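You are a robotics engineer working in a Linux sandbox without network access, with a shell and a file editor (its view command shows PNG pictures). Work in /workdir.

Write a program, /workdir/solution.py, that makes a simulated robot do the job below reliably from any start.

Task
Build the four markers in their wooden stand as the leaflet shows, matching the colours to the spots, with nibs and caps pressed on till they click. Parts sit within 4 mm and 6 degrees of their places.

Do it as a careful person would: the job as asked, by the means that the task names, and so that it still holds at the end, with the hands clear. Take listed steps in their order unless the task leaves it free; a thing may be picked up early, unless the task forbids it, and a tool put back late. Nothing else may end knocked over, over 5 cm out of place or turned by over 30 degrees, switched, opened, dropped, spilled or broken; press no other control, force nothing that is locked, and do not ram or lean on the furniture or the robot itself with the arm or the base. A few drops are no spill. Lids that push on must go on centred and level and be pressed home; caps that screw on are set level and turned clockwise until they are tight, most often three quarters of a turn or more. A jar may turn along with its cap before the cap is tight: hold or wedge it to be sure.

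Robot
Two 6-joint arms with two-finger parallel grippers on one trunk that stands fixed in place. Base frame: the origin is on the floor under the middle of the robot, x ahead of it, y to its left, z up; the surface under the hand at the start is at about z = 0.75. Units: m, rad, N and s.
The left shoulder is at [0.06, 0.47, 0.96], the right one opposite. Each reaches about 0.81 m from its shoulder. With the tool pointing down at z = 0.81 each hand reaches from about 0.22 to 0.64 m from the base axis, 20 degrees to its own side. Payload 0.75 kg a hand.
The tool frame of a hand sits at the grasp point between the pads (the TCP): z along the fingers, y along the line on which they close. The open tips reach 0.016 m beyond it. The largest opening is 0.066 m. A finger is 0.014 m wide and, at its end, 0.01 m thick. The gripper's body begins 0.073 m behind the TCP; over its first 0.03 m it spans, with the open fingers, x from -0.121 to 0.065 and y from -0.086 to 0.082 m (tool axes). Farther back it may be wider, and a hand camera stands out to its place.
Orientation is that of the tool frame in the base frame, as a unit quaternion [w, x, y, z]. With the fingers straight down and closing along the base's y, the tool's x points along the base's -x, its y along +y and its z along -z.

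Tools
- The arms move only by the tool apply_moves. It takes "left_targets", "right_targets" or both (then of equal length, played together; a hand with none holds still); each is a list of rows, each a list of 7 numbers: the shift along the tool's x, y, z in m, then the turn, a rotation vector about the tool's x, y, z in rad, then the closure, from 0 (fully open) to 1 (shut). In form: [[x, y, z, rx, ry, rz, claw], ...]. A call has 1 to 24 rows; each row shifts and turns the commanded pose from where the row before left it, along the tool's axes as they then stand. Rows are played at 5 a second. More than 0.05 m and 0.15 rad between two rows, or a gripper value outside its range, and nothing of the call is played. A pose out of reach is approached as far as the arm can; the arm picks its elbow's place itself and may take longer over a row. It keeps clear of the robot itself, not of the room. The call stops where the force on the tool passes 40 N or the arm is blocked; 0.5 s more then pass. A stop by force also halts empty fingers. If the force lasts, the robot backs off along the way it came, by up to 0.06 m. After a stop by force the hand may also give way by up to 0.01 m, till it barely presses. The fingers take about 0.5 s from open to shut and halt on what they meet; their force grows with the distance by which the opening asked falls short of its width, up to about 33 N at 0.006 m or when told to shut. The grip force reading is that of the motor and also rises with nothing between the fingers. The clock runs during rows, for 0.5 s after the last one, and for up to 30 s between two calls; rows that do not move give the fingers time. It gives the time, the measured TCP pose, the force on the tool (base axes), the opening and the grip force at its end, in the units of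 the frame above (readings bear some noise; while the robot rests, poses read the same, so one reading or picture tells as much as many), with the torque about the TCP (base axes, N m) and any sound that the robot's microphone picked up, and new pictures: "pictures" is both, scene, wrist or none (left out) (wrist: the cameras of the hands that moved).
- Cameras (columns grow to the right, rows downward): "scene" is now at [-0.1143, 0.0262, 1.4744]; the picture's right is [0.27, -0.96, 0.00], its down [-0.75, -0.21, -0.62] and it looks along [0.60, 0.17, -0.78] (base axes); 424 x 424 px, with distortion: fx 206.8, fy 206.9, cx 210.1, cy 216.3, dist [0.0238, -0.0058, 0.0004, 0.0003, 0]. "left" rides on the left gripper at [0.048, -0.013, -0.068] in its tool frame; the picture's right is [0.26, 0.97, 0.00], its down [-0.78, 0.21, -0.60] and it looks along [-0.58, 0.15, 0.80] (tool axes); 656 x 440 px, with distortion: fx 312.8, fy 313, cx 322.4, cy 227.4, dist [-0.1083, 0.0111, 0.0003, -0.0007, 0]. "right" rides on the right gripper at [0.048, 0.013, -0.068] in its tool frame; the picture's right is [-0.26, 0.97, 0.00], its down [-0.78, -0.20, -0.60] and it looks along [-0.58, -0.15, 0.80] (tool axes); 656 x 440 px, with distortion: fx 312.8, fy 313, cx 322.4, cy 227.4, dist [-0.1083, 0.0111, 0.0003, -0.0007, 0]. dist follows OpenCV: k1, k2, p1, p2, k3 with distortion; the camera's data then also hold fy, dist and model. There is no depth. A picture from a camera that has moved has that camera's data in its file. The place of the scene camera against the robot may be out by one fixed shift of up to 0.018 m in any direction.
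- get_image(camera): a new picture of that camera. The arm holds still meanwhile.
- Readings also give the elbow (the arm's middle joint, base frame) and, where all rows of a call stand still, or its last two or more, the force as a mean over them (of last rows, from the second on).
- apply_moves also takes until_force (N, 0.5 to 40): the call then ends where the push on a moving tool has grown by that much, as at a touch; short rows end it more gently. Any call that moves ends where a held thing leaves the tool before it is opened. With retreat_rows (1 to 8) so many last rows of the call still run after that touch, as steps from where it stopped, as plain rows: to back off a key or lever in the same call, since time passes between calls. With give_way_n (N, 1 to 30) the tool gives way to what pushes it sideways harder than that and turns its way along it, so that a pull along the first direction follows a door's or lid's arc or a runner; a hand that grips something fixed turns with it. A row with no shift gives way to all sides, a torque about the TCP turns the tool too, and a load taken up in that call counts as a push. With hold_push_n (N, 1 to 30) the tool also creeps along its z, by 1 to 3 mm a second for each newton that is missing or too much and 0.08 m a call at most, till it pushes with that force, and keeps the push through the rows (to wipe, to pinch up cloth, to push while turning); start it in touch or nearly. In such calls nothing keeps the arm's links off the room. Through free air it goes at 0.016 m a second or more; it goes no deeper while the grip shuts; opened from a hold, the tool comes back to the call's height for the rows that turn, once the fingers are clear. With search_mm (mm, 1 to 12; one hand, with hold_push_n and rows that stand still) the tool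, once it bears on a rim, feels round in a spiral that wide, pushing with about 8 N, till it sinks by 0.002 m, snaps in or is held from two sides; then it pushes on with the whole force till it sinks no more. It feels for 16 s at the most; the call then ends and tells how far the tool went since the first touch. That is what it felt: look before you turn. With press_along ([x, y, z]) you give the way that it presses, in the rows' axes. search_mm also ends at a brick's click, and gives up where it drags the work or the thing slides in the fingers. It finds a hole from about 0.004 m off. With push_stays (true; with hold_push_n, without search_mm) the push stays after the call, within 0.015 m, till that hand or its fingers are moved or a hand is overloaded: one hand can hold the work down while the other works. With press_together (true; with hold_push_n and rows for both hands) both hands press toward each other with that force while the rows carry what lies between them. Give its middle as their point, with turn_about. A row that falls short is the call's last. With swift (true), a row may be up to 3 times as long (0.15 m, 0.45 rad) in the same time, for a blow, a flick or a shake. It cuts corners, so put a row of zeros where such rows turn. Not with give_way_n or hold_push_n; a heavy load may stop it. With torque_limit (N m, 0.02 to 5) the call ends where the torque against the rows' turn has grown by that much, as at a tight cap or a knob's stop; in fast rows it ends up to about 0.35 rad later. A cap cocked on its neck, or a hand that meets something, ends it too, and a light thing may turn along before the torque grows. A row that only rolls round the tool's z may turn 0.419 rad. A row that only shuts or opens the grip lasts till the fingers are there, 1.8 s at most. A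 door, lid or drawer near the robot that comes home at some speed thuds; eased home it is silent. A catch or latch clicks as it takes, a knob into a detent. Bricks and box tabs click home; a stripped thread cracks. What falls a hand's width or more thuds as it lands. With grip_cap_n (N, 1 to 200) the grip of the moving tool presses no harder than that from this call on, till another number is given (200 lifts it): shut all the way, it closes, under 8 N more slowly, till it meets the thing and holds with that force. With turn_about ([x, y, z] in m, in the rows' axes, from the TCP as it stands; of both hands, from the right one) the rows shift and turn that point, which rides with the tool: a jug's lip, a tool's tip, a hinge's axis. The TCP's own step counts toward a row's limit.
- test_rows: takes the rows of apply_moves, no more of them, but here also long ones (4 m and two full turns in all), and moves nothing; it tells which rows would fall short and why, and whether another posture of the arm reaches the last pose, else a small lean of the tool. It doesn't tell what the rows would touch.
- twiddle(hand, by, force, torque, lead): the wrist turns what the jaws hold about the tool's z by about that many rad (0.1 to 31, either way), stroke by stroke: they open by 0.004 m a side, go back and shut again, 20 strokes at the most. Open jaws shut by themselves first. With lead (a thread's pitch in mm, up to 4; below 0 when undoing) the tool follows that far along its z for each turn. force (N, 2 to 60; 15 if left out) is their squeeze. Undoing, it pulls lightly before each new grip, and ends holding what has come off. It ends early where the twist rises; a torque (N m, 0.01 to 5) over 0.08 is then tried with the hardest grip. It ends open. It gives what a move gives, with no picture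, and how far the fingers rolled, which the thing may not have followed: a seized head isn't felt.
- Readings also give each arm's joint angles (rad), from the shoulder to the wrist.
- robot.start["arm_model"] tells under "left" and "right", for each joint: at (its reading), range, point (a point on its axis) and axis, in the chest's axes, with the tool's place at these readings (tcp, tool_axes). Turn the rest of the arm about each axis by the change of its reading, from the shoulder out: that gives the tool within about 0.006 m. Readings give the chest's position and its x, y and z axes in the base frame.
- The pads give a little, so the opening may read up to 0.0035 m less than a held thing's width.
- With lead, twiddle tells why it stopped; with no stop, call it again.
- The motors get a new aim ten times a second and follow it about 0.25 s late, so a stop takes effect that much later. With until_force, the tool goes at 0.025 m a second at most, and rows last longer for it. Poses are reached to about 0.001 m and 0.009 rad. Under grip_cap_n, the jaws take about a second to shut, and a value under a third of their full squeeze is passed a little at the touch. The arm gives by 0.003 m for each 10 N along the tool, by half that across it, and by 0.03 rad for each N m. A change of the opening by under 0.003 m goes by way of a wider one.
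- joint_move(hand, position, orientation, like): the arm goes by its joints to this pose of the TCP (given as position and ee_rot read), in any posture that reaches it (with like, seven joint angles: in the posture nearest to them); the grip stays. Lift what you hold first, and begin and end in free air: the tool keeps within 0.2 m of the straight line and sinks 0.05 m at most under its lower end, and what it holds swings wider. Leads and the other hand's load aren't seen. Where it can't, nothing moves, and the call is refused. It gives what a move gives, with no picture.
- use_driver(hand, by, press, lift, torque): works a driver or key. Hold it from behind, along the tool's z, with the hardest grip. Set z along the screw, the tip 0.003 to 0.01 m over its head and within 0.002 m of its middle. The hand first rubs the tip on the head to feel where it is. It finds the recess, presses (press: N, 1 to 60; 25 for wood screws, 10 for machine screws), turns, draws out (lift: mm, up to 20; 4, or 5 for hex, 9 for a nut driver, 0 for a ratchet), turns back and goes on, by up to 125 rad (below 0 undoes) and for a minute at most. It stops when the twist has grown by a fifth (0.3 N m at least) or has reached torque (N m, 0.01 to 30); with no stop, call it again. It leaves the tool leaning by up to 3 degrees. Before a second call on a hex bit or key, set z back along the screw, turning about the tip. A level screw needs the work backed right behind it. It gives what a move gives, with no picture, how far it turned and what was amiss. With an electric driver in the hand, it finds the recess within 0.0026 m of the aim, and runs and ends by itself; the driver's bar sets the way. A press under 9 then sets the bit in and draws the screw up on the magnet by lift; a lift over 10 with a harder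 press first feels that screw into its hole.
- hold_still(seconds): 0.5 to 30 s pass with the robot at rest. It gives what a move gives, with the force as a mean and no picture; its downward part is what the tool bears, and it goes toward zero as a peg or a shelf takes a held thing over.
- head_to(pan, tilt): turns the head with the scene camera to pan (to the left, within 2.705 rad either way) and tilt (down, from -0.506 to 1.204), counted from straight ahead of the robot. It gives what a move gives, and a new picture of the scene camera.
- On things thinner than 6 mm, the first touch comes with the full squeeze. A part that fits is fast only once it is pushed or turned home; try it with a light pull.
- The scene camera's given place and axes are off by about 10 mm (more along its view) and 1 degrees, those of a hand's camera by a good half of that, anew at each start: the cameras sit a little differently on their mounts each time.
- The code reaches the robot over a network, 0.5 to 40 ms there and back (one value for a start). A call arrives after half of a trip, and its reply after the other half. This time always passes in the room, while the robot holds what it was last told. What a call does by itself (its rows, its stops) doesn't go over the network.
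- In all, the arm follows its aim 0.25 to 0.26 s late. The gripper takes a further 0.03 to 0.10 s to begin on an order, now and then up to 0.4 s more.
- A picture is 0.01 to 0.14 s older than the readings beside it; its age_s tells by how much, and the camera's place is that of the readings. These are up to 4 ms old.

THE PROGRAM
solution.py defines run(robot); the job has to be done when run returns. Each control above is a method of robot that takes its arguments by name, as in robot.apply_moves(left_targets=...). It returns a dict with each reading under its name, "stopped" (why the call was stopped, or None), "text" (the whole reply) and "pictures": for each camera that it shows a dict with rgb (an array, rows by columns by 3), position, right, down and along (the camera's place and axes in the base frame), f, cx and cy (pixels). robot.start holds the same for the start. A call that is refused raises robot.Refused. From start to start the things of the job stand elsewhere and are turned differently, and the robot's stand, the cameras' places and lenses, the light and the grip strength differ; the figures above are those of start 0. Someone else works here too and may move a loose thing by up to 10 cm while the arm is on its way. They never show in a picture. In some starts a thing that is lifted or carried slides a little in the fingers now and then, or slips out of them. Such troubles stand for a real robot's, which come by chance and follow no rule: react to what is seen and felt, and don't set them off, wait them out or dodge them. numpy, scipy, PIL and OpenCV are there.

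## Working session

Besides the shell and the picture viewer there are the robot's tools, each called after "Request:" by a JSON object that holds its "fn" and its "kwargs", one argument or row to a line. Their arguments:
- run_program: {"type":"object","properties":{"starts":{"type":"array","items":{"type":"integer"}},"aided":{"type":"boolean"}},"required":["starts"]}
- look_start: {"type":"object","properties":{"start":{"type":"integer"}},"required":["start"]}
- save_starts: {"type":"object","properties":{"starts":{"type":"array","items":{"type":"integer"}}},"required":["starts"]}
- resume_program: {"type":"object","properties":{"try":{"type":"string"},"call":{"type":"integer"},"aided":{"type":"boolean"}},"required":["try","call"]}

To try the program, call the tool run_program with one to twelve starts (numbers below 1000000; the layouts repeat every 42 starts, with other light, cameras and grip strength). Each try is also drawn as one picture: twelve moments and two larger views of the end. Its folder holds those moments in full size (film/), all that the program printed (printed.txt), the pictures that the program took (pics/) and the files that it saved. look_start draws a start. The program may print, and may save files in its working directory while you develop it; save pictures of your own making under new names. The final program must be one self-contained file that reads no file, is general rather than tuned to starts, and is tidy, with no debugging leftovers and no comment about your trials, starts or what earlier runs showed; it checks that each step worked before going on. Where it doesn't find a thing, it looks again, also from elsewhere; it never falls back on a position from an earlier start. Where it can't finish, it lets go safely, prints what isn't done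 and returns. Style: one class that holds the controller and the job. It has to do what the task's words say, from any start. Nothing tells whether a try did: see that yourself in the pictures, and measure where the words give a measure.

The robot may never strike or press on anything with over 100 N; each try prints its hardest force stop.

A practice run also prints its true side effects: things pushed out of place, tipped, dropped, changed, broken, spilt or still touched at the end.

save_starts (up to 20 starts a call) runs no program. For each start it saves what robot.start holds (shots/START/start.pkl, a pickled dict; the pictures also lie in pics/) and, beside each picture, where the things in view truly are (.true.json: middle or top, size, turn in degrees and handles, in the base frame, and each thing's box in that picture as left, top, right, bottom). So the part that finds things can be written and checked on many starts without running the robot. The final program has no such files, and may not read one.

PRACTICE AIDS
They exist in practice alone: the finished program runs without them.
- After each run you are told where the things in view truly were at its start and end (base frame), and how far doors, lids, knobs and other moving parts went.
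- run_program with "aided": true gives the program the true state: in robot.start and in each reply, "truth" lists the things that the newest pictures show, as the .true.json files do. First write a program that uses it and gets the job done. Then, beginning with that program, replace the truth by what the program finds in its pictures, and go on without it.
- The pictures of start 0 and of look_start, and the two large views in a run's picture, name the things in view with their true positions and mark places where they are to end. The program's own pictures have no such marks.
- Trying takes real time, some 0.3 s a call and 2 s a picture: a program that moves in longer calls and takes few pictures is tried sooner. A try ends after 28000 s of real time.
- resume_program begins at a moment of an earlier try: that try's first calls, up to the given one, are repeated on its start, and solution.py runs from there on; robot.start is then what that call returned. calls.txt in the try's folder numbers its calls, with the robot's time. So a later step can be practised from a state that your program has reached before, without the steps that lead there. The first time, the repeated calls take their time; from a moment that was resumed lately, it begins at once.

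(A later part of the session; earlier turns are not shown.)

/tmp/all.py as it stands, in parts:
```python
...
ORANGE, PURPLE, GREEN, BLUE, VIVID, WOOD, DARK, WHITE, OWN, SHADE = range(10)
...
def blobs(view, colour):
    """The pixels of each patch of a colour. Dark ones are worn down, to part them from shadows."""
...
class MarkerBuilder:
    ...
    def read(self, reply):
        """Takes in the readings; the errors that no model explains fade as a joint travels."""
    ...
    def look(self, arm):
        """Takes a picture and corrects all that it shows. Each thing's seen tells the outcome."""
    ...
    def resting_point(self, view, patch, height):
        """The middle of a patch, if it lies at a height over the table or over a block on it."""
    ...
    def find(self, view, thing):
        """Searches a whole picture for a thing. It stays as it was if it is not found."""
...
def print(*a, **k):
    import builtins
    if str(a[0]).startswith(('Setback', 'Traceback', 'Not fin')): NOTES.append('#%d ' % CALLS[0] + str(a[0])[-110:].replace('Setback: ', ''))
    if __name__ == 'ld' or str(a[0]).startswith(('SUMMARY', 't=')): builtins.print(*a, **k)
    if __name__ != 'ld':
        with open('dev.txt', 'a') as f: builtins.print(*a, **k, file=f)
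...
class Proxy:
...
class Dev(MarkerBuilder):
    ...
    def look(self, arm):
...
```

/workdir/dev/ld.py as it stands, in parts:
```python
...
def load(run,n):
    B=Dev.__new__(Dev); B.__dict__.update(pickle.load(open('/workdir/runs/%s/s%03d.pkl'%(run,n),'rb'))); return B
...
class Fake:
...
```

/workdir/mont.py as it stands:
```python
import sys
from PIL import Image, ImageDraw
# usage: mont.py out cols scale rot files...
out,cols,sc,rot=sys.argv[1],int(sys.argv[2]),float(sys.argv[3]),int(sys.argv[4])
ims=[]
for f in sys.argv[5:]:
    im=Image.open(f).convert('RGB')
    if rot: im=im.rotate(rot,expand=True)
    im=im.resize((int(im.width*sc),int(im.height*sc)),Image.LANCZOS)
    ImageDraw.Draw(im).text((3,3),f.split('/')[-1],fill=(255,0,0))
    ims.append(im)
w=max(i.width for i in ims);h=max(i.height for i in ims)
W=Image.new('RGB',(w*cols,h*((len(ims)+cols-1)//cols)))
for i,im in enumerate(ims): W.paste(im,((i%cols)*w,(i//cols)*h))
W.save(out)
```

```bash
cd /workdir; cat src/d_move.py
```

```text
    # -------------------------------------------------------------------------------------- moving

    def reading_for(self, arm, T, near):
        """The joint readings at which the tool truly has the pose T."""
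        q = joints_for(arm.side, T, near)
        if np.isnan(q).any():
            raise Setback(f"the {arm.side} arm cannot reach there")
        return np.clip(q - self.joint_error(arm, chain(arm.side, q).load), *JOINT_RANGE)

    def command_for(self, arm, q):
        """The command that brings the joints to rest at q, coming the way of their heading."""
        return q - joint_lag(chain(arm.side, q).load, arm.heading) - np.where(arm.heading > 0, *arm.trim)

    def play(self, arm, commands, **options):
        """Plays joint commands as rows."""
        stops = [arm.command]
        for command in commands:
            change = abs(command - stops[-1])
            count = int(max(change.sum() / 0.14, change @ JOINT_LEVERS / 0.048)) + 1
            stops += list(np.linspace(stops[-1], command, count + 1)[1:])
        for first in range(0, len(stops) - 1, 24):
            poses = [chain(arm.side, q).T for q in stops[first:first + 25]]
            rows = [[*step_between(A, B).tolist(), 1 - arm.opening / FULL_OPENING] for A, B in zip(poses, poses[1:])]
            self.check(arm, poses[-1], self.robot.apply_moves(**{arm.side + "_targets": rows}, **options))

    def check(self, moved, commanded, reply):
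        """Reads the reply to a move, and gives up the step if it fell short or a part was lost."""
        self.read(reply)
        trouble = reply["stopped"] or ("out of reach" in reply["text"] and f"the {moved.side} arm fell short")
        moved.command = moved.q if trouble else joints_for(moved.side, commanded, moved.q)
        for arm in self.arms:
            if arm.held and arm.width < 2 * RADIUS[arm.held.kind] - 5 * MM:
                part, arm.held = arm.held, None
                self.put(part, None, part.T, np.zeros(6))
                part.lost = True
                raise Setback(f"the {name_of(part)} slipped out")
        if trouble:
            raise Setback(trouble)

    def set_opening(self, arm, opening):
        arm.opening = min(opening, FULL_OPENING)
        self.play(arm, [arm.command] * 2)

    def close_gently(self, arm):
        """Shuts the fingers slowly till they meet something, and only then squeezes in full."""
        arm.opening = 0
        try:
            self.play(arm, [arm.command] * 2, grip_cap_n=5)
        finally:
            self.play(arm, [arm.command] * 2, grip_cap_n=200)

    def steer(self, arm, q, goals, pace):
        """Moves the tool from the readings q straight through the goals, pace at a row.

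        A joint that turns round first takes up its play. Returns the readings aimed at.
        """
        start, command, commands = chain(arm.side, q + self.joint_error(arm, arm.load)).T, arm.command, []
        for A, B in zip([start, *goals], goals):
            step = step_between(A, B)
            count = int(max(norm(step[:3]), norm(step[3:]) / 5) / pace) + 1
            for share in np.arange(1, count + 1) / count:
                aim = self.reading_for(arm, A @ motion(step * share), q)
                moves = abs(aim - q) > 1.1e-3
                turning = moves & (np.sign(aim - q) != arm.heading)
                arm.heading = np.where(moves, np.sign(aim - q), arm.heading)
                if turning.any():
                    command = np.where(turning, self.command_for(arm, q), command)
                    commands.append(command)
                q = np.where(moves, aim, q)
                command = np.where(moves, self.command_for(arm, q), command)
                commands.append(command)
        self.play(arm, commands + [command] * 2)
        return q

    def drive(self, arm, goal, pace=15 * MM):
        """Moves the tool straight through free air, and learns from its miss."""
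        start = arm.q
        aim = self.steer(arm, start, [goal], pace)
        miss = np.clip(arm.q - aim, -0.02, 0.02) * (aim != start)
        arm.trim += 0.5 * miss * np.where([arm.heading > 0, arm.heading < 0], 1, 0.4)

    def swing(self, arm, q):
        """Moves by the joints to the readings q."""
        arm.heading = np.where(q > arm.q, 1, -1)
        arm.trim[:] = 0
        command = self.command_for(arm, q)
        T = chain(arm.side, command).T
        try:
            reply = self.robot.joint_move(
                hand=arm.side, position=T[:3, 3].tolist(),
                orientation=np.roll(Rotation.from_matrix(T[:3, :3]).as_quat(), 1).tolist(),
                like=np.insert(command * JOINT_SIGNS[arm.side], 2, 0).tolist())
        except self.robot.Refused:
            self.play(arm, np.linspace(arm.command, command, 8)[1:])
        else:
            self.check(arm, T, reply)

    def above(self, arm, T, level, bend=0.5):
        """T lifted to a level, and drawn in toward the shoulder till the elbow has that bend."""
        T = raised(T, max(level - T[2, 3], 0))
        for _ in range(40):
            if joints_for(arm.side, T)[2] > bend:
                break
            inward = (SHOULDER[arm.side] - T[:3, 3] + HAND * T[:3, 2]) * [1, 1, 0]
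            T = pose(inward * 5 * MM / norm(inward)) @ T
        return T

    def free_way(self, arm, goal):
        """The lowest way to goal that leads over everything and past the other arm, or None."""
        low, other = joints_for(arm.side, goal), self.other(arm)
        berth = min(ARM_BERTH, self.arms_gap(arm, [arm.q], other.q) - 3 * MM)
        for level in np.arange(0.88, 1.2, 0.03):
            start, end = self.above(arm, arm.T, level), self.above(arm, goal, level)
            first, last = joints_along(arm.side, arm.T, start, arm.q), joints_along(arm.side, goal, end)
            if np.isnan([first, last, low]).any():
                break
            stops = [arm.q, first, *route(first, last), low]
            way = np.vstack([np.linspace(a, b, 10) for a, b in zip(stops, stops[1:])])
            poses = np.array([chain(arm.side, q).T for q in way[10:-10]])
            if self.clearance(self.hand_balls(arm), poses).min() > 22 * MM and self.arms_gap(arm, way, other.q) > berth:
                return Record(start=start, end=end, joints=last)
        return None

    def travel(self, arm, goal):
        """Lifts the tool, swings it over by the joints, and lowers it to goal."""
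        way = self.free_way(arm, goal)
        if way is None:
            raise Setback(f"the {arm.side} arm has no free way")
        if norm(step_between(arm.T, way.start)[:3]) > 4 * MM:
            self.drive(arm, way.start, 25 * MM)
        for q in route(arm.q, self.reading_for(arm, way.end, way.joints)):
            self.swing(arm, q)
        if norm(step_between(way.end, goal)[:3]) > 4 * MM:
            self.drive(arm, goal, 20 * MM)

    def other(self, arm):
        return self.arms[arm is self.arms[0]]

    def park(self, arm):
        """Takes an arm out of the way to its own side, and the other arm too if that bars its way."""
        if arm.T[1, 3] / PARKED[arm.side][1, 3] < 0.9:
            if self.free_way(arm, PARKED[arm.side]) is None:
                self.travel(self.other(arm), PARKED[self.other(arm).side])
            self.travel(arm, PARKED[arm.side])

    def rise(self, arm, level, pace=10 * MM):
        if arm.T[2, 3] < level - 2 * MM:
            self.drive(arm, self.above(arm, arm.T, level, LEAST_BEND), pace)

    # ------------------------------------------------------------------------------------ planning

    def hand_balls(self, arm):
        """Balls in the tool's frame that cover a hand and what it holds."""
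        balls = gripper_balls(arm.side, round(arm.opening or arm.width, 3))
        if arm.held:
            part = part_balls(arm.held.kind)
            balls = np.vstack([balls, np.c_[apply(arm.held.base, part[:, :3]), part[:, 3]]])
        return balls

    def arm_balls(self, arm, q):
        """Balls in the base frame that cover a whole arm at the joint angles q."""
        links, hand = chain(arm.side, q), self.hand_balls(arm)
        limbs = np.vstack([np.linspace(links.points[k], links.points[k + 2], 7) for k in (0, 2)])
        return np.r_[np.c_[limbs, np.full(len(limbs), 55 * MM)], np.c_[apply(links.T, hand[:, :3]), hand[:, 3]]]

    def arms_gap(self, arm, way, other_q):
        """The least gap between an arm on its way and the other arm at given joint angles."""
        own, others = np.vstack([self.arm_balls(arm, q) for q in way]), self.arm_balls(self.other(arm), other_q)
        return np.min(cdist(own[:, :3], others[:, :3]) - own[:, 3:] - others[:, 3])

    def clearance(self, balls, poses, ignore=()):
        """For each pose, the least gap between the balls and the robot or the things on the bench.

        Fingertips have to come close to the table, the rack and the tray, so these count as 3 mm lower.
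        """
        centres, radii = apply(poses, balls[:, :3]), balls[:, 3]
        gaps = np.minimum(centres[..., 2] - TABLE + 3 * MM, gap_to_body(centres))
        for thing in self.solids():
            if thing in ignore or thing.parent in self.arms:
                continue
            offsets = centres - apply(thing.T, thing.shape.middle)
            close = np.einsum("...i,...i", offsets, offsets) < (thing.shape.radius + radii + 25 * MM) ** 2
            local = apply(inv(thing.T), centres[close])
            gap = np.min([(local @ walls[:, :3].T - walls[:, 3]).max(1) for walls in thing.shape.solids], 0)
            gaps[close] = np.minimum(gaps[close], gap + 3 * MM * (thing in (self.rack, self.tray)))
        return (gaps - radii).min(-1)

    def touchable(self, part, opening):
        """What the fingers may touch: the part and, if they are barely open, lying parts to wedge aside."""
        wedging = opening < 2 * RADIUS[part.kind] + 5 * MM
        return [other for other in self.parts if other is part or (wedging and abs(other.T[2, 2]) < 0.5)]

    def merit(self, arm, poses, opening, lift, ignore=()):
        """How well the arm can work at each pose and up to lift above it: 1 at best."""
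        low = joints_for(arm.side, poses)
        Q = np.stack([low, joints_for(arm.side, raised(poses, lift), low)])
        wrist = norm((poses[..., :3, 3] - HAND * poses[..., :3, 2] - SHOULDER[arm.side])[..., :2], axis=-1)
        elbow, bend = Q[..., 2].min(0), np.min(Q[..., 4] * np.sign(low[..., 4]), 0)
        room = np.minimum(Q - JOINT_RANGE[0], JOINT_RANGE[1] - Q).min((0, -1))
        spare = elbow - LEAST_BEND - 0.1 * self.caution
        margin = np.min([spare / 0.3, (bend - 0.12) / 0.25, room / 0.15 - 0.5, (wrist - 0.14) / 0.05], 0)
        for height in np.array([0, 15, 35]) * MM:
            fit = margin > 0
            gap = self.clearance(gripper_balls(arm.side, round(opening, 3)), raised(poses[fit], height), ignore)
            margin[fit] = np.minimum(margin[fit], (gap / MM + 1 - 3 * self.caution) / 6)
        comfort = np.minimum(margin, 1) - 0.08 * abs(low[..., 3]) - 0.15 * ramp(elbow, 1.3, 0.5)
        return np.where(margin > 0, comfort, -np.inf)

    def best_turns(self, arm, part, poses, grip, opening, lift):
        """For a part at each pose, the merit and the angle of the best turn of a grip about its axis."""
        from_above = np.arctan2(-poses[:, 2, 1, None], -poses[:, 2, 0, None])
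        if part.kind == "barrel":
            standing, lying = np.arange(4) * 90 * DEG, np.round(from_above / (90 * DEG)) * 90 * DEG
        else:
            standing, lying = np.arange(24) * 15 * DEG, from_above + np.linspace(-25, 25, 24) * DEG
        spins = np.where(poses[:, 2, 2, None] > 0.5, standing, lying)
        turns = np.tile(np.eye(4), (*spins.shape, 1, 1))
        turns[..., :3, :3] = Rotation.from_rotvec(spins.reshape(-1, 1) * UP).as_matrix().reshape(*spins.shape, 3, 3)
        merits = self.merit(arm, poses[:, None] @ turns @ grip, opening, lift, self.touchable(part, opening))
        return merits.max(1), spins[range(len(poses)), merits.argmax(1)]

    def takings(self, part, sources):
        """Each way to take a part, with its merit and its turn about the part for each source pose."""
        width = 2 * RADIUS[part.kind]
        if sources is None:
            yield part.parent, inv(part.base), [(None, np.ones(1), np.zeros(1))]
            return
        for arm, (tilt, height, depth) in product(self.arms, GRIPS[part.kind]):
            grip = pose(height * MM * UP, tool_axes(0, tilt * DEG)) @ pose([-2 * MM, 0, -depth * MM])
            ways = []
            for room, cost in FINGER_ROOM[:-1] if self.caution else FINGER_ROOM:
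                merits, spins = self.best_turns(arm, part, sources, grip, width + room, LIFT[part.kind])
                if merits.max() > -np.inf:
                    ways.append((width + room, merits - cost, spins))
                if merits.min() > 0.7:
                    break
            if ways:
                yield arm, grip, ways

    def plan_moves(self, part, seats, sources=None):
        """The best way to bring a part to each seat, or from each of several poses to one seat."""
        if sources is None and part.parent not in self.arms:
            sources = part.T[None]
        count = len(seats) if len(seats) > 1 or sources is None else len(sources)
        plans = [NO_PLAN] * count
        targets, entry = np.array([seat_pose(seat) for seat in seats]), seats[0].entry
        for arm, grip, ways in self.takings(part, sources):
            cost = abs(np.arccos(-grip[2, 2]) / DEG - 25) / 90 if entry else 0
            cost += 0.15 * min(part.failures, 3) * self.dice.uniform(-1, 1)
            for drop in seats[0].drops:
                setting, turns = self.best_turns(arm, part, raised(targets, drop), grip,
                                                 2 * RADIUS[part.kind] + 8 * MM, entry + 12 * MM - drop)
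                for opening, taking, spins in ways:
                    merits = taking + setting - cost - 8 * drop
                    for k in np.flatnonzero(merits > [plan.merit for plan in plans]):
                        i, j = k % len(spins), k % len(seats)
                        plans[k] = Record(merit=merits[k], part=part, arm=arm, opening=opening, seat=seats[j],
                                          drop=drop, grip=upright(yaw=spins[i]) @ grip, sequel=None,
                                          end=raised(targets[j], drop) @ upright(yaw=turns[j]) @ grip)
        return plans

    def rack_seats(self, part):
        """The free holes in the rack's row for a kind of part."""
        if part.kind not in RACK_ROWS:
            return []
        x, z = RACK_ROWS[part.kind]
        taken = [other.T[:3, 3] for other in self.parts if not other.lost]
        return [make_seat(self.rack, pose([x, y, z]), None, RACK_TOP - z, RACK_TOP - z) for y in RACK_COLUMNS
                if norm(taken - apply(self.rack.T, [x, y, z]), axis=1).min() > 0.02]

    def resting_places(self, part):
        """Groups of places, the safest first, where a part can wait for another grip or hand."""
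        spots = [np.array([x, y, TABLE]) for x in self.rack.T[0, 3] + np.arange(-0.08, 0.11, 0.03)
                 for y in np.arange(self.rack.T[1, 3], self.tray.T[1, 3] + 0.05, 0.03)]
        yaws = {"barrel": (0, 30, 60), "cartridge": ()}.get(part.kind, [0])
        standing = [upright(spot, yaw * DEG) for spot in spots for yaw in yaws]
        lying = [laid(part.kind, spot + RADIUS[part.kind] * UP, yaw * DEG)
                 for spot in spots for yaw in range(0, 360, 45)]
        if part.parent in self.arms and part.seen is False:
            standing = []
        else:
            yield self.rack_seats(part)
        for poses in (standing, lying):
            poses = np.reshape(poses, (-1, 4, 4))
            free = self.clearance(part_balls(part.kind), raised(poses, 15 * MM), [part]) > 15 * MM
            yield [make_seat(None, T) for T in poses[free]]

    def plan_relay(self, part, seat):
        """The first half of the best way to a seat by way of a resting place."""
        best = NO_PLAN
        for places in filter(None, self.resting_places(part)):
            firsts = [plan for plan in self.plan_moves(part, places) if plan is not NO_PLAN]
            sources = np.array([seat_pose(plan.seat) for plan in firsts])
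            for first, second in zip(firsts, self.plan_moves(part, [seat], sources) if firsts else []):
                first.merit = min(first.merit, second.merit) + 0.1 * (first.merit + second.merit) - 0.6
                first.sequel = second
                best = best_of([best, first])
            if best.merit > 0:
                break
        return best

    def seat_of(self, kind, hole):
        """Where a part belongs: the frame that bears it, its pose there, and its way in."""
        low, gate, entry = np.array(SEATS[kind]) * MM
        if kind == "barrel":
            parent, base = self.stand, pose([*HOLES[hole, :2], low])
        else:
            parent, base = self.parts[self.hole_colours[hole]], pose(low * UP)
        return make_seat(parent, base, hole, gate - low, entry - low, np.array(DROPS[kind]) * MM)

    def open_holes(self, kind):
        return [hole for hole in range(4) if not any(part.kind == kind and part.hole == hole for part in self.parts)]

    def plan_hole(self, kind, hole):
        """The best move toward filling a hole. A grip that keeps failing is given up."""
        seat, held = self.seat_of(kind, hole), [arm.held for arm in self.arms if arm.held]
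        parts = [part for part in held or self.parts
                 if part.kind == kind and part.hole is None and part.colour in (DARK, self.hole_colours[hole])]
        best = best_of(self.plan_moves(part, [seat])[0] for part in parts if not (held and part.failures % 4 == 3))
        if best.merit < 0.3:
            best = best_of([best, *(self.plan_relay(part, seat) for part in parts)])
        return best

    def next_move(self, kind):
        """The move that is easiest and least in the way of those that are still to come."""
        def blocks(plan, later):
            plan, later = plan.sequel or plan, later.sequel or later
            hand = gripper_balls(later.arm.side, 2 * RADIUS[kind] + 8 * MM)
            centres = apply(seat_pose(plan.seat), part_balls(kind)[:, :3])
            gaps = norm(apply(later.end, hand[:, :3]) - centres[:, None], axis=2) - hand[:, 3] - RADIUS[kind]
            return plan is not later and gaps.min() < 7 * MM

        plans = []
        for hole in self.open_holes(kind):
            for caution in (1, 0):
                self.caution = caution
                plan = self.plan_hole(kind, hole)
                if plan is not NO_PLAN:
                    plans.append(plan)
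                    break
        self.caution = 1
        if not plans:
            for part in self.parts:
                part.lost |= part.kind == kind and part.parent is None
            raise Setback(f"no way to bring a {kind} to its place")
        return max(plans, key=lambda plan: plan.merit - 6 * sum(blocks(plan, later) for later in plans))

    def viewpoint(self, arm, target, yaw, tilt, distance):
        """The tool's pose at which its camera has a point in the free upper part of its picture."""
        axes, mount = tool_axes(yaw, tilt), np.array(CAMERA_MOUNT[arm.side][:3])
        return pose(target - axes @ (mount + distance * np.array([-0.36, -9 * mount[1], 0.92])), axes)

    def side_view(self, holder, target, low):
        """A pose from which the other hand sees a point while the holder comes down to low.

        Each failure with the held part leads to another one.
        """
        arm = self.other(holder)
        ways = np.array(list(product(np.arange(-120, 121, 10) * DEG, (25 * DEG, 40 * DEG), (0.22, 0.26, 0.3, 0.36))))
        poses = np.array([self.viewpoint(arm, target, *way) for way in ways])
        across = abs(np.sin(ways[:, 0] - np.arctan2(low[1, 2], low[0, 2])))
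        merits = self.merit(arm, poses, FULL_OPENING, 0) + across - 4 * ways[:, 2] + 0.5 * ways[:, 1]
        merits[self.clearance(self.hand_balls(arm), poses) < 30 * MM] = -np.inf
        descent = np.linspace(holder.q, joints_for(holder.side, low, holder.q), 3)
        views = (poses[k] for k in np.argsort(-merits) if merits[k] > -np.inf
                 and self.arms_gap(holder, descent, joints_for(arm.side, poses[k])) > ARM_BERTH + 5 * MM)
        first = 3 * holder.held.failures
        return next((T for T in islice(views, first, first + 20) if self.free_way(arm, T)), None)
```

```bash
cd /workdir; cat src/e_job.py; cat dev/mk.sh
```

```text
    # --------------------------------------------------------------------------------- taking stock

    def look_down(self, arm, place, yaw=0.0, tilt=0.0, distance=0.34):
        """Looks at a place on the table, more aslant than asked if the reach requires it."""
        self.park(self.other(arm))
        for more in np.arange(0, 41, 5) * DEG:
            T = self.viewpoint(arm, np.r_[place[:2], TABLE], yaw, tilt + more, distance)
            if joints_for(arm.side, T)[2] > 0.5:
                break
        self.travel(arm, self.above(arm, T, 0))
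        self.play(arm, [arm.command] * 2)
        return self.look(arm)

    def look_at(self, arm, place, swerve, tilt, distance=0.31):
        """Like look_down, with swerve and tilt in degrees from the arm's own direction."""
        bearing = np.arctan2(*(place[:2] - SHOULDER[arm.side][:2])[::-1])
        return self.look_down(arm, place, bearing + swerve * DEG, tilt * DEG, distance)

    def add_kit(self):
        """Sets up the things of the kit: the parts in the rack ride on it, all else is still to be found."""
        self.stand, self.rack = (self.add_frame(kind, None, pose(), np.zeros(6), SHAPES[kind])
                                 for kind in ("stand", "rack"))
        self.parts = [self.add_frame("barrel", None, pose(), np.zeros(6), SHAPES["barrel"], colour)
                      for colour in range(4)]
        self.parts += [self.add_frame(kind, self.rack, pose([x, y, z]), IN_RACK, SHAPES[kind],
                                      DARK if kind == "nib" else VIVID)
                       for kind, (x, z) in RACK_ROWS.items() for y in RACK_COLUMNS]
        for thing in (self.stand, self.rack, *self.parts):
            thing.lost, thing.failures, thing.strayed = thing.parent is None, 0, False
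            thing.hole = thing.clicked_at = None
        self.refresh()

    def discover(self, view):
        """Searches a picture for whatever of the kit is unknown."""
        for finger in view.camera.parent.fingers:
            finger.seen = finger.seen or (self.match(view, finger) or 0) >= GOOD_FIT
        # Marks repeat along a block, so it counts as found only where all four colours show on it.
        if self.stand.seen and self.hole_colours is None:
            self.hole_colours = self.read_colours(view, apply(self.stand.T, SPOTS[:, None] + MM * UP))
            self.stand.lost = self.hole_colours is None
        for kind, needed in (("cap", 4), ("cartridge", 3)):
            row = [part for part in self.parts if part.kind == kind and part.colour == VIVID]
            if row and self.rack.seen and not self.rack.lost:
                along = np.outer([0.25, 0.5, 0.8], LENGTH[kind] * UP)
                colours = self.read_colours(view, np.array([apply(part.T, along) for part in row]), needed)
                self.rack.lost = kind == "cap" and colours is None
                for part, colour in zip(row, colours or ()):
                    part.colour = colour
        for part in self.parts:
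            if part.lost and self.leaflet:
                self.find(view, part)

    def scan(self, arm, y, found):
        """Looks at the mat around one side coordinate until found() holds. Returns the last view."""
        for shift, distance in (((-2, 0), 36), ((-8, 0), 33), ((4, 0), 33), ((-2, 5), 29), ((-2, -5), 29),
                                ((-10, 6), 33), ((-10, -6), 33), ((6, 6), 33), ((6, -6), 33),
                                ((-2, 14), 34), ((-2, -14), 34)):
            place = np.array([self.mat[:, 0].mean(), y]) + np.array(shift) / 100
            view = self.look_down(arm, place, distance=distance / 100)
            self.discover(view)
            if found():
                return view
        raise Setback("a part of the kit was not found")

    def survey(self, head):
        """Finds the kit, and learns the errors of both arms from several views of it.

        The first overview is the picture of the start, or a new one if the head's pan and tilt are given.
        """
        left, right = self.arms
        for arm in self.arms:
            self.swing(arm, joints_for(arm.side, self.above(arm, arm.T, 1.05)))
        overview = self.robot.start
        if head:
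            self.park(left)
            self.park(right)
            overview = self.robot.head_to(pan=head[0], tilt=head[1])
        self.mat = self.find_mat(overview["pictures"]["scene"])
        self.add_kit()
        views = [self.scan(right, self.mat[0, 1] + 0.11, lambda: all(part.colour != VIVID for part in self.parts))]
        for swerve, tilt in ((-35, 20), (35, 20)):
            self.look_at(right, self.rack.T[:3, 3], swerve, tilt)
        views.append(self.scan(left, self.mat[:, 1].mean(), lambda: self.hole_colours))
        self.find_leaflet(views)
        for swerve, tilt in ((-35, 20), (35, 20)):
            self.look_at(left, self.stand.T[:3, 3], swerve, tilt)
        self.scan(left, self.mat[1, 1] - 0.12, lambda: not any(part.lost for part in self.parts))
        barrels = np.array([apply(part.T, part.shape.middle) for part in self.parts[:4]])
        self.tray = self.add_frame("tray", None, pose([*barrels[:, :2].mean(0), TABLE]), np.zeros(6),
                                   wooden_block(55, np.ptp(barrels[:, 1]) / 2 / MM + 35, TRAY_FLOOR / MM))
        self.refresh()
        for arm, block in ((left, self.rack), (right, self.stand)):
            for swerve in (0, 25, -25):
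                self.look_at(arm, block.T[:3, 3], swerve, 0, 0.33)
                if block.seen:
                    break
            else:
                raise Setback(f"the two cameras do not agree on the {block.kind}")
        self.calibrated, self.stand.confirmed = True, self.stand.T

    def find_in_seats(self, view, part):
        """Tries whether a part has dropped into a free seat. Nibs and caps then sit on it loosely."""
        if part is self.stand:
            return False
        kept = part.parent, part.base, part.lost, self.covariance.copy()
        seats = [self.seat_of(part.kind, hole) for hole in self.open_holes(part.kind)] + self.rack_seats(part)
        pressed = part.kind in PRESSED
        for seat, height in product(seats, (0, 8 * MM) if pressed else [0]):
            deviations = spread(1.5, 4, 3, 0) if pressed and seat.hole is not None else spread(0.5, 0.6, 0.5, 1)
            self.put(part, seat.parent, raised(seat.base, height), deviations)
            marks = probes(part.kind)
            marks = apply(part.T, marks[(marks[:, 3] == OWN) & (marks[:, 4] > 0), :3][-1])
            shows = self.colour_at(view, marks[None], part.colour)[0] > 0.5
            least = GOOD_FIT if seat.hole is None else SURE_FIT
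            if shows and (self.match(view, part, least) or 0) >= least:
                home = part.clicked_at if pressed else self.hole_colours.index(part.colour)
                part.hole = home if seat.hole == home else None
                return True
        part.parent, part.base, part.lost, self.covariance = kept
        self.refresh()
        return False

    def search(self, thing):
        """Looks for a lost thing from where it was last seen outward. A further view has to bear a find out."""
        last = thing.T[:3, 3].copy()
        places = sorted(product(self.rack.T[0, 3] + np.array([-0.07, 0.09]), np.arange(-0.3, 0.6, 0.17)),
                        key=lambda place: norm(place - last[:2]))
        for count, place in enumerate([last, last, *places, *places[:5]]):
            arm = min(self.arms, key=lambda arm: abs(SHOULDER[arm.side][1] - place[1]) + 0.5 * bool(arm.held))
            swerve, tilt = ((-30, -10), (30, 12))[count % 2]
            try:
                view = self.look_at(arm, np.array(place), swerve, tilt, 0.32)
                if not thing.lost or self.find_in_seats(view, thing) or self.find(view, thing):
                    for swerve, tilt in ((-swerve, 15), (0, 0), (swerve, 25)):
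                        found = thing.T
                        self.look_at(arm, found[:3, 3], swerve, tilt, 0.28)
                        if thing.seen and not shifted(found, thing.T):
                            thing.confirmed = thing.T
                            return
            except self.setbacks:
                self.regroup()
            thing.lost, thing.hole = True, None
        raise Setback(f"the {name_of(thing)} was not found")

    # ------------------------------------------------------------------------------------- the job

    def pick(self, plan):
        """Comes down on a part in two stages, each with a look at it, then grips and lifts it."""
        arm, part = plan.arm, plan.part
        planned = part.T

        def goal(height):
            return self.above(arm, raised(part.T @ plan.grip, height), 0, LEAST_BEND)

        def come_down(height, pace):
            self.drive(arm, goal(height), pace)
            if height < over and arm.T[2, 3] > goal(height)[2, 3] + 7 * MM:
                raise Setback(f"the hand met something on its way to the {name_of(part)}")

        self.park(self.other(arm))
        over = top_of(part) + 28 * MM - goal(0)[2, 3]
        self.travel(arm, goal(over + 10 * MM))
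        arm.opening = plan.opening
        for height in (over, 12 * MM):
            come_down(height, 15 * MM)
            self.look(arm)
            if part.seen is False:
                part.lost = True
                raise Setback(f"the {name_of(part)} is not where it was")
            gap = self.clearance(self.hand_balls(arm), goal(0), self.touchable(part, plan.opening))
            if shifted(planned, part.T) or gap < -2 * MM:
                raise Setback(f"things have shifted around the {name_of(part)}")
        come_down(0, 6 * MM)
        self.close_gently(arm)
        if not -4 * MM < arm.width - 2 * RADIUS[part.kind] < 2 * MM:
            part.lost = part.parent is None or part.failures > 0
            raise Setback(f"the fingers did not close on the {name_of(part)}")
        self.take_hold(arm, part)
        self.rise(arm, arm.T[2, 3] + LIFT[part.kind], 6 * MM)
        self.look(arm)

    def take_hold(self, arm, part):
        """The pads centre the part between them and turn it flat against themselves."""
        T = inv(arm.T) @ part.T
        axis = T[:3, 2] * [1, 0, 1] / norm(T[:3, 2] * [1, 0, 1])
        across = np.array([0.0, 1.0, 0.0])
        held = pose(T[:3, 3] * [1, 0, 1], np.c_[np.cross(across, axis), across, axis])
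        arm.held = part
        part.strayed |= part.parent is None
        self.put(part, arm, held, np.zeros(6))
        pinch = part.T @ pose(-(axis @ held[:3, 3]) * UP)
        self.loosen(part, np.array([0.7 * MM, 0.3 * MM, 0.7 * MM, 0.7 * DEG, 1.2 * DEG, 0.5 * DEG]), pinch)

    def tool_over(self, plan, height):
        """The tool's pose that holds the part at a height over its seat."""
        T = seat_pose(plan.seat)
        spin = yaw_of(inv(T) @ plan.end @ plan.part.base)
        if plan.part.kind == "barrel":
            spin = np.round(spin / (90 * DEG)) * 90 * DEG
        return raised(T @ upright(yaw=spin), height) @ inv(plan.part.base)

    def miss(self, plan):
        """From the seat to the lower end of the part."""
        return plan.part.T[:3, 3] - seat_pose(plan.seat)[:3, 3]

    def line_up(self, plan):
        """Brings the part to just above its seat, with the other hand looking on from the side."""
        arm, part, seat = plan.arm, plan.part, plan.seat
        place, grip = seat_pose(seat), part.base
        self.park(self.other(arm))
        tallest = max([top_of(other) for other in self.parts if other.hole is not None] + [place[2, 3] + seat.entry])
        self.travel(arm, self.above(arm, self.tool_over(plan, tallest + 22 * MM - place[2, 3]), 0))
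        side = self.side_view(arm, place[:3, 3] + (seat.entry + 10 * MM) * UP, self.tool_over(plan, plan.drop))
        watchers = [arm]
        if side is not None:
            self.travel(self.other(arm), side)
            self.play(self.other(arm), [self.other(arm).command] * 2)
            watchers.append(self.other(arm))
        heights = [None, seat.entry + 12 * MM] + 3 * [seat.gate + 4 * MM]
        stand_seen = seat.hole is None
        for count, height in enumerate(heights):
            if count > 2:
                self.drive(arm, self.tool_over(plan, height + 5 * MM), 5 * MM)
            if count:
                self.drive(arm, self.tool_over(plan, height), (15 if count == 1 else 5) * MM)
            self.unsettle(part, 0.3, 0.4)
            for watcher in watchers[-1 if count > 1 else 0:]:
                if watcher is not arm:
                    self.loosen(part, spread(0, 0, lift=4))
                self.look(watcher)
                stand_seen = stand_seen or self.stand.seen
            if part.seen is False and seat.parent:
                raise Setback(f"the {name_of(part)} cannot be made out in the hand")
            if self.stand.seen is False or not stand_seen or shifted(self.stand.confirmed, self.stand.T):
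                self.stand.lost = True
                raise Setback("the stand is not where it was")
            if shifted(place, seat_pose(seat)) or shifted(grip, part.base):
                raise Setback(f"the {name_of(part)} or its seat has shifted")
            if count > 1 and norm(self.miss(plan)[:2]) < 1.5 * MM:
                break
        return watchers[-1]

    def clicked_home(self, plan):
        return self.clicked and self.miss(plan)[2] < 12 * MM

    def feed(self, plan, heights):
        """Lowers the part through the heights, and wiggles it wherever it does not follow."""
        arm, part, seat = plan.arm, plan.part, plan.seat
        aim, goals = arm.q, [self.tool_over(plan, seat.gate + 2 * MM)]

        def stuck():
            return not self.clicked_home(plan) and self.miss(plan)[2] > max(height, 0) + 3.5 * MM

        for height in heights:
            goal = self.tool_over(plan, height)
            aim, goals = self.steer(arm, aim, goals + [goal], 4 * MM), []
            if stuck() and self.miss(plan)[2] < max(seat.drops) + MM:
                return
            back = np.arctan2(*-self.miss(plan)[1::-1])
            for swerve in (0, 120, 240, 60, 300, 180) if seat.gate else ():
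                if stuck():
                    aside = pose(turn(UP * (back + swerve * DEG)) @ [2.5 * MM, 0, 0])
                    aim = self.steer(arm, aim, [aside @ goal], 2 * MM)
            if stuck():
                # Both ends of a cap look alike, so one that was picked up loose may be upside down.
                if part.strayed and part.kind == "cap" and self.miss(plan)[2] > seat.gate - 4 * MM:
                    part.base = part.base @ motion([0, 0, LENGTH[part.kind], 0, np.pi, 0])
                raise Setback(f"the {name_of(part)} did not go in")
            if self.clicked_home(plan):
                return
            self.clicked = False

    def lower(self, plan):
        """Lowers the part into its seat. Nibs and caps are pressed ever harder till they click."""
        pressed = plan.seat.hole is not None and plan.part.kind in PRESSED
        end = -MM if pressed else plan.drop
        heights = [*np.arange(plan.seat.gate - 8 * MM, end + 4 * MM, -12 * MM), end]
        self.clicked = False
        try:
            self.feed(plan, heights + pressed * [*np.arange(-4, -26, -3) * MM])
        except Setback:
            if not (plan.arm.held and self.clicked_home(plan)):
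                raise
        self.play(plan.arm, [self.command_for(plan.arm, plan.arm.q)])
        if pressed and not self.clicked:
            raise Setback(f"the {name_of(plan.part)} did not click")

    def let_go(self, plan):
        """Opens the fingers and lifts them clear of the part, which now rides on its seat."""
        arm, part, seat = plan.arm, plan.part, plan.seat
        spin = np.round(yaw_of(inv(seat_pose(seat)) @ part.T) / (90 * DEG)) * 90 * DEG
        if seat.hole is None:
            deviations = IN_RACK if seat.parent else spread(2, 0.1, 0.2, 3)
        else:
            deviations = IN_STAND if part.kind == "barrel" else ON_BARREL
        arm.held, part.hole, part.clicked_at = None, seat.hole, seat.hole
        self.put(part, seat.parent, seat.base @ upright(yaw=spin), deviations)
        self.unsettle(self.stand, 1, 0.5)
        self.set_opening(arm, 2 * RADIUS[part.kind] + 10 * MM)
        self.rise(arm, top_of(part) + 32 * MM)
        self.set_opening(arm, FULL_OPENING)

    def move(self, plan):
        """Takes a part to its seat and makes sure that it is there."""
        part = plan.part
        if part.parent is not plan.arm:
            self.pick(plan)
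        watcher = self.line_up(plan)
        self.stand.confirmed = self.stand.T
        self.lower(plan)
        self.let_go(plan)
        self.look(watcher)
        if part.seen is False:
            part.lost, part.hole = True, None
            raise Setback(f"the {name_of(part)} did not stay in its place")

    def regroup(self):
        """After a setback: frees the hands and lifts them clear."""
        for arm in self.arms:
            with suppress(*self.setbacks):
                if not arm.held and arm.opening == 0:
                    self.set_opening(arm, arm.width + 14 * MM)
                self.rise(arm, min(arm.T[2, 3] + 60 * MM, 0.95), 6 * MM)
                if not arm.held:
                    self.set_opening(arm, FULL_OPENING)

    def build(self):
        """Fills the stand, one kind of part after the other."""
        patience, troubled = 25, False
        for kind in SEATS:
            while self.open_holes(kind):
                plan = None
                try:
                    if troubled:
                        self.regroup()
                    for thing in (self.stand, *self.parts):
                        if thing.lost:
                            self.search(thing)
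                    if self.open_holes(kind):
                        plan = self.next_move(kind)
                        self.move(plan)
                    troubled = False
                except self.setbacks as setback:
                    print(f"Setback: {setback}")
                    patience, troubled = patience - (1 if plan else 7), True
                    if plan:
                        plan.part.failures += 1
                    if patience < 0:
                        raise Setback("there were too many setbacks") from None

    def withdraw(self):
        """Sets down what is still held, and takes both hands away."""
        for arm in self.arms:
            with suppress(*self.setbacks):
                if arm.held:
                    self.regroup()
                    plan = best_of(plan for places in filter(None, self.resting_places(arm.held))
                                   for plan in self.plan_moves(arm.held, places))
                    if plan is not NO_PLAN:
                        self.move(plan)
        for arm in self.arms:
            with suppress(*self.setbacks):
                self.park(arm)

    def take_stock(self):
        """Surveys the kit, from the beginning again if the pictures do not add up."""
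        for head in (None, (0.15, 0.9), (0.4, 0.8), (-0.1, 1.0)):
            try:
                return self.survey(head)
            except self.setbacks as setback:
                print(f"Setback: {setback}")
                self.forget()
        raise Setback("the kit could not be made out")

    def work(self):
        """Does the job, or tells what is left undone, and takes the hands away."""
        try:
            self.take_stock()
            self.build()
        except Setback as setback:
            missing = [name_of(part) for part in self.parts if part.hole is None] or ["all"]
            print(f"Not finished, as {setback}. Not in place: {', '.join(missing)}.")
        self.withdraw()


def run(robot):
    MarkerBuilder(robot).work()
#!/bin/bash
# mk.sh [dev tail files]
cd /workdir/src; cat a_head.py b_filter.py c_see.py d_move.py e_job.py > /workdir/solution.py
for f in "$@"; do cat /workdir/dev/$f >> /workdir/solution.py; done
python -c "import ast;ast.parse(open('/workdir/solution.py').read())"
```

```bash
cd /workdir/dev; cat ld.py; cat tail.py; cat x0.py; cat mkdrop.sh
```

```text
import sys,pickle,types,os
OWN_CODE=os.environ.get('CODE')
if OWN_CODE: src=open('/workdir/runs/%s/solution.py'%OWN_CODE).read()
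else: src=''.join(open('/workdir/src/'+f).read() for f in('a_head.py','b_filter.py','c_see.py','d_move.py','e_job.py'))+open('/workdir/dev/tail.py').read()
open('/tmp/all.py','w').write(src)
exec(compile(src,'/tmp/all.py','exec'))
def load(run,n):
    B=Dev.__new__(Dev); B.__dict__.update(pickle.load(open('/workdir/runs/%s/s%03d.pkl'%(run,n),'rb'))); return B
def log(run): return pickle.load(open('/workdir/runs/%s/log.pkl'%run,'rb'))
import json
from PIL import Image
def pics(run):
    return [f for f in sorted(glob.glob('/workdir/runs/%s/pics/*.png'%run),key=lambda f:int(os.path.basename(f).split('_')[0])) if not os.path.basename(f).startswith('000')]
def picmap(run):
    n=[e[0] for e in log(run) if e[1] in('get_image','head_to')]; P=pics(run)
    return dict(zip(n[::-1],P[::-1]))
def loadpic(f):
    p=json.load(open(f[:-4]+'.json')); p['rgb']=np.array(Image.open(f).convert('RGB')); p['rgb']=(p['rgb']*eval(os.environ.get('GAIN','1'))).clip(0,255).astype(np.uint8); return p
class End(BaseException): pass
class Fake:
    class Refused(Exception): pass
    def __init__(s,run,n0=0,n1=10**9):
        L=log(run); s.P=picmap(run); s.n1=n1
        s.start=[e[3] for e in L if e[1]!='refused' and 'left_width' in e[3]][0]
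        if os.path.exists('/workdir/runs/%s/pics/000_scene.png'%run): s.start=dict(s.start,pictures={'scene':loadpic('/workdir/runs/%s/pics/000_scene.png'%run)})
        s.L=[e for e in L if e[0]>n0 or (e[0]==n0 and e[1]=='refused')]
    def __getattr__(s,name):
        def call(**k):
            if not s.L or s.L[0][0]>s.n1: raise End()
            n,nm_,k0,m=s.L.pop(0)
            if nm_=='refused': raise s.Refused(m)
            if nm_!=name: print('DIVERGED at',n,nm_,name); raise End()
            m=dict(m)
            if n in s.P: m['pictures']={k.get('camera','scene'):loadpic(s.P[n])}
            return m
        return call


# ============================ development tail
import pickle, os, time, glob, traceback
np.set_printoptions(precision=1, suppress=True, linewidth=200, formatter={'float': '{:.1f}'.format})
import sys, types
sys.modules['devmod'] = types.ModuleType('devmod'); sys.modules['devmod'].Record = Record; Record.__module__ = 'devmod'
NOTES = []
def print(*a, **k):
    import builtins
    if str(a[0]).startswith(('Setback', 'Traceback', 'Not fin')): NOTES.append('#%d ' % CALLS[0] + str(a[0])[-110:].replace('Setback: ', ''))
    if __name__ == 'ld' or str(a[0]).startswith(('SUMMARY', 't=')): builtins.print(*a, **k)
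    if __name__ != 'ld':
        with open('dev.txt', 'a') as f: builtins.print(*a, **k, file=f)
CALLS = [0]
def truth_pose(t):
    R = turn(UP * t['yaw'] * DEG)
    if t['name'].endswith('barrel') and t['tilt'] > 45: R = R @ turn([-np.pi / 2, 0, 0])
    return pose(np.array(t['centre']) - R[:, 2] * t['size'][2] / 2, R)
def draw(B, view, sc=2):
    im = cv2.resize((view.image * 255).astype(np.uint8), None, fx=sc, fy=sc, interpolation=cv2.INTER_CUBIC)
    for t in B.solids():
        if t.kind == 'palm': continue
        e = visible_edges(view, view.camera.T, t, [s for s in B.solids() if s is not view.camera.parent.palm])
        if not len(e.points): continue
        find_edges(view, e, 3); _, w, _ = edge_errors(view, inv(view.camera.T) @ t.T, e, .8)
        for p, k in zip(e.pixels, w): cv2.circle(im, tuple(int(round(x)) for x in (p + .5) * sc - .5), 1, (0, 255, 0) if k > .5 else (255, 0, 0), -1)
    return im
class Proxy:
    def __init__(self, robot, n=0):
        self.r, self.n, self.start, self.Refused, self.truth, self.t, self.log = robot, n, robot.start, robot.Refused, {}, 0, []
    def __getattr__(self, name):
        def call(*a, **k):
            try: m = getattr(self.r, name)(*a, **k)
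            except self.Refused as e:
                self.log.append((self.n, 'refused', k, str(e))); print('   refused after #%d' % self.n, e); NOTES.append('#%d refused' % self.n); raise
            self.n += 1; CALLS[0] = self.n
            self.last = m
            if m.get('truth'): self.truth = m['truth']
            self.t = m.get('t', self.t)
            self.log.append((self.n, name, k, {a: b for a, b in m.items() if a not in ('pictures', 'arm_model')}))
            extra = [l for l in m.get('text', '').split('\n') if l and not l.startswith(('t:', 'left_', 'right_', 'chest', 'head', 'left joints allow', 'right joints allow', 'stops so far'))]
            if name != 'get_image' and (extra or m.get('stopped')): print('   #%d' % self.n, m.get('stopped'), extra)
            return m
        return call
def nm(p): return (COLOUR_NAMES[p.colour][:2] if p.colour < 4 else '') + p.kind[:4]
def truth_of(B, p):
    c = [t for t in B.robot.truth if t['name'].endswith(p.kind) and (p.colour >= 4 or t['name'].startswith(COLOUR_NAMES[p.colour]))]
    mid = apply(p.T, p.shape.middle)
    return min(c, key=lambda t: norm(t['centre'] - mid)) if c else None
def err(B, p):
    t = truth_of(B, p)
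    return '%s e%s' % (nm(p), (apply(p.T, p.shape.middle) - t['centre']) * 1000) + ' z%.0f t%s' % (t['centre'][2] * 1000 - 750 - t['size'][2] * 500, t['tilt']) if t else nm(p) + ' ?'
class Dev(MarkerBuilder):
    verbose, focus, overlay, saving = 1, None, False, True
    def look(self, arm):
        T0 = arm.T.copy(); t0 = time.process_time()
        self.shares = {}
        view = super().look(arm)
        if self.overlay and self.overlay(self.robot.n): cv2.imwrite('/tmp/o%03d.jpg' % self.robot.n, draw(self, view)[..., ::-1])
        if self.verbose:
            f = self.focus
            print(' #%d look %s jump%s' % (self.robot.n, arm.side[0], (arm.T[:3, 3] - T0[:3, 3]) * 1000), 'R%s S%s n%d' % (*('?YN'[(t.seen is not None) + (t.seen is False)] for t in (self.rack, self.stand)), sum(bool(p.seen) for p in self.parts)), 'miss', [nm(p) for p in self.parts if p.seen is False],
                  '' if f is None else '%s sh%s' % (err(self, f), self.shares.get(id(f))), err(self, self.stand) if not self.stand.lost else '')
        return view
    def match(self, view, thing, least=GOOD_FIT, guess=None):
        s = super().match(view, thing, least, guess)
        if self.verbose > 2: print('      match', nm(thing), 'least %.2f' % least, guess is not None, s and round(float(s), 2))
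        if hasattr(self, 'shares'): self.shares[id(thing)] = s and round(float(s), 2)
        return s
    def steer(self, arm, q, goals, pace):
        r = super().steer(arm, q, goals, pace)
        if self.verbose > 1 or getattr(self, 'lowering', 0):
            print(' #%d steer miss%s rot%s F%s' % (self.robot.n, (arm.T[:3, 3] - goals[-1][:3, 3]) * 1000, step_between(goals[-1], arm.T)[3:] / DEG, self.reply[arm.side + '_force']), self.miss(self.job) * 1000 if getattr(self, 'lowering', 0) else '')
        return r
    def move(self, plan):
        self.focus, self.job = plan.part, plan
        self.save()
        print('MOVE #%d' % self.robot.n, nm(plan.part), plan.arm.side, 'tilt %.0f h %.0f drop %.0f hole %s merit %.2f t=%.0f' % (np.arccos(-plan.grip[2, 2]) / DEG, plan.grip[2, 3] * 1000, plan.drop * 1000, plan.seat.hole, plan.merit, self.robot.t))
        return super().move(plan)
    def lower(self, plan):
        t = truth_of(self, plan.part)
        print('  LOWER #%d est miss' % self.robot.n, self.miss(plan)[:2] * 1000)
        self.lowering = 1
        try: return super().lower(plan)
        finally: self.lowering = 0
    def search(self, thing):
        print('SEARCH #%d' % self.robot.n, nm(thing)); self.focus = thing
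        super().search(thing)
        print('FOUND #%d' % self.robot.n, err(self, thing), thing.parent and thing.parent.kind, thing.hole)
    def regroup(self):
        self.save(); print('REGROUP #%d' % self.robot.n)
        return super().regroup()
    def save(self):
        if not self.saving: return
        d = {k: v for k, v in self.__dict__.items() if k not in ('robot', 'reply', 'overlay', 'setbacks')}
        pickle.dump(d, open('s%03d.pkl' % self.robot.n, 'wb'))
def begin(robot, resume=None):
    if resume:
        B = Dev.__new__(Dev); B.__dict__.update(pickle.load(open('/workdir/runs/%s/s%03d.pkl' % resume, 'rb'))); B.robot = Proxy(robot, resume[1]); B.setbacks = Setback, robot.Refused
        if 'left_width' in robot.start: B.read(robot.start)
    else:
        B = Dev(Proxy(robot)); B.robot.log.append((0, 'start', {}, {a: b for a, b in robot.start.items() if a not in ('pictures', 'arm_model')}))
    return B
def run(robot):
    B = begin(robot, RESUME)
    try: main(B)
    except Exception: print(traceback.format_exc()[-700:])
    finally: print('SUMMARY', [l for l in NOTES]); pickle.dump(B.robot.log, open('log.pkl', 'wb')); print('t=%.0f calls=%d cpu=%.0f' % (B.robot.t, B.robot.n, time.process_time()))
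RESUME=None
def main(B):
    B.work()
#!/bin/bash
# mkdrop.sh RES DROPS MOVES
cd /workdir/dev; (echo "RES=$1"; echo "DROPS_TO_DO=$2"; echo "MOVES=$3"; cat x6.py) > x7.py; ./mk.sh tail.py x7.py; date
```

```bash
cd /workdir/dev; cat > /tmp/c3.py <<'E'
import sys; sys.path.insert(0,'/workdir/dev')
from ld import *
run='052_start5031'
n0=480
B=load(run,n0); F=Fake(run,n0); B.robot=R=Proxy(F,n0); B.verbose=0; B.saving=False; part=B.focus
while R.n<491:
    n,name,k,m=F.L[0]
    if name=='refused': F.L.pop(0); continue
    if name!='get_image': B.read(getattr(R,name)()); continue
    part.lost=True; v=B.look(B.arms[k['camera']=='right'])
    t=[t for t in R.truth if t['name'].endswith('nib')]
    print(n,[(x['centre'],x['tilt']) for x in t])
    for p in blobs(v,DARK): print('  blob',len(p),p.mean(0),B.resting_point(v,p,0.01)*1000)
    B.verbose=3; ok=B.find(v,part); B.verbose=0; print(ok)
    im=np.hstack([(v.image*255).astype(np.uint8),np.dstack([v.maps[DARK]*255,v.maps[WHITE]*255,v.maps[DARK]*255]).astype(np.uint8)])
    cv2.imwrite('/tmp/m%d.png'%n,im[...,::-1])
E
python /tmp/c3.py; cd /workdir; python mont.py /tmp/m.jpg 1 1 0 /tmp/m487.png /tmp/m491.png
```

```text
487 [([0.414, -0.003, 0.759], 108), ([0.36, -0.105, 0.797], 0), ([0.36, -0.155, 0.797], 0), ([0.36, -0.205, 0.797], 0)]
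  blob 2642 [613.7 13.5] [185.7 186.2 760.0]
  blob 868 [9.2 61.4] [312.9 -385.3 760.0]
  blob 30 [471.5 92.2] [282.7 62.2 796.0]
  blob 107 [519.3 127.9] [301.3 112.6 796.0]
  blob 222 [158.7 134.9] [363.8 -201.4 784.7]
  blob 88 [33.8 147.0] [403.4 -372.4 760.0]
  blob 191 [210.6 140.6] [362.0 -151.0 784.7]
  blob 145 [263.3 146.6] [359.9 -101.9 784.7]
  blob 38941 [562.0 284.5] [490.8 299.6 760.0]
  blob 25972 [123.7 338.7] [723.1 -329.1 760.0]
      match nib least inf True 0.0
      match nib least inf True 0.0
      match nib least inf True 0.0
      match nib least inf True 0.0
      match nib least inf True 0.0
      match nib least inf True 0.0
      match nib least inf True 0.0
      match nib least inf True 0.23
      match nib least 0.62 True 0.23
False
491 [([0.414, -0.003, 0.759], 108), ([0.36, -0.105, 0.797], 0), ([0.36, -0.155, 0.797], 0), ([0.36, -0.205, 0.797], 0)]
  blob 69447 [573.3 211.0] [-321.7 2055.6 808.1]
  blob 536 [282.0 125.7] [363.7 -202.5 784.7]
  blob 17 [381.8 126.5] [302.8 -165.7 784.7]
  blob 366 [317.7 172.3] [363.4 -151.4 784.7]
  blob 221 [344.8 206.8] [362.5 -101.5 784.7]
  blob 25432 [124.3 338.4] [1225.4 192.4 760.0]
  blob 34 [236.8 316.9] [647.2 78.3 760.0]
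  blob 61 [438.1 379.8] [478.2 984.8 760.0]
      match nib least inf True 0.0
      match nib least inf True 0.0
      match nib least inf True 0.0
      match nib least inf True 0.0
      match nib least inf True 0.0
      match nib least 0.53 True 0.0
False
```

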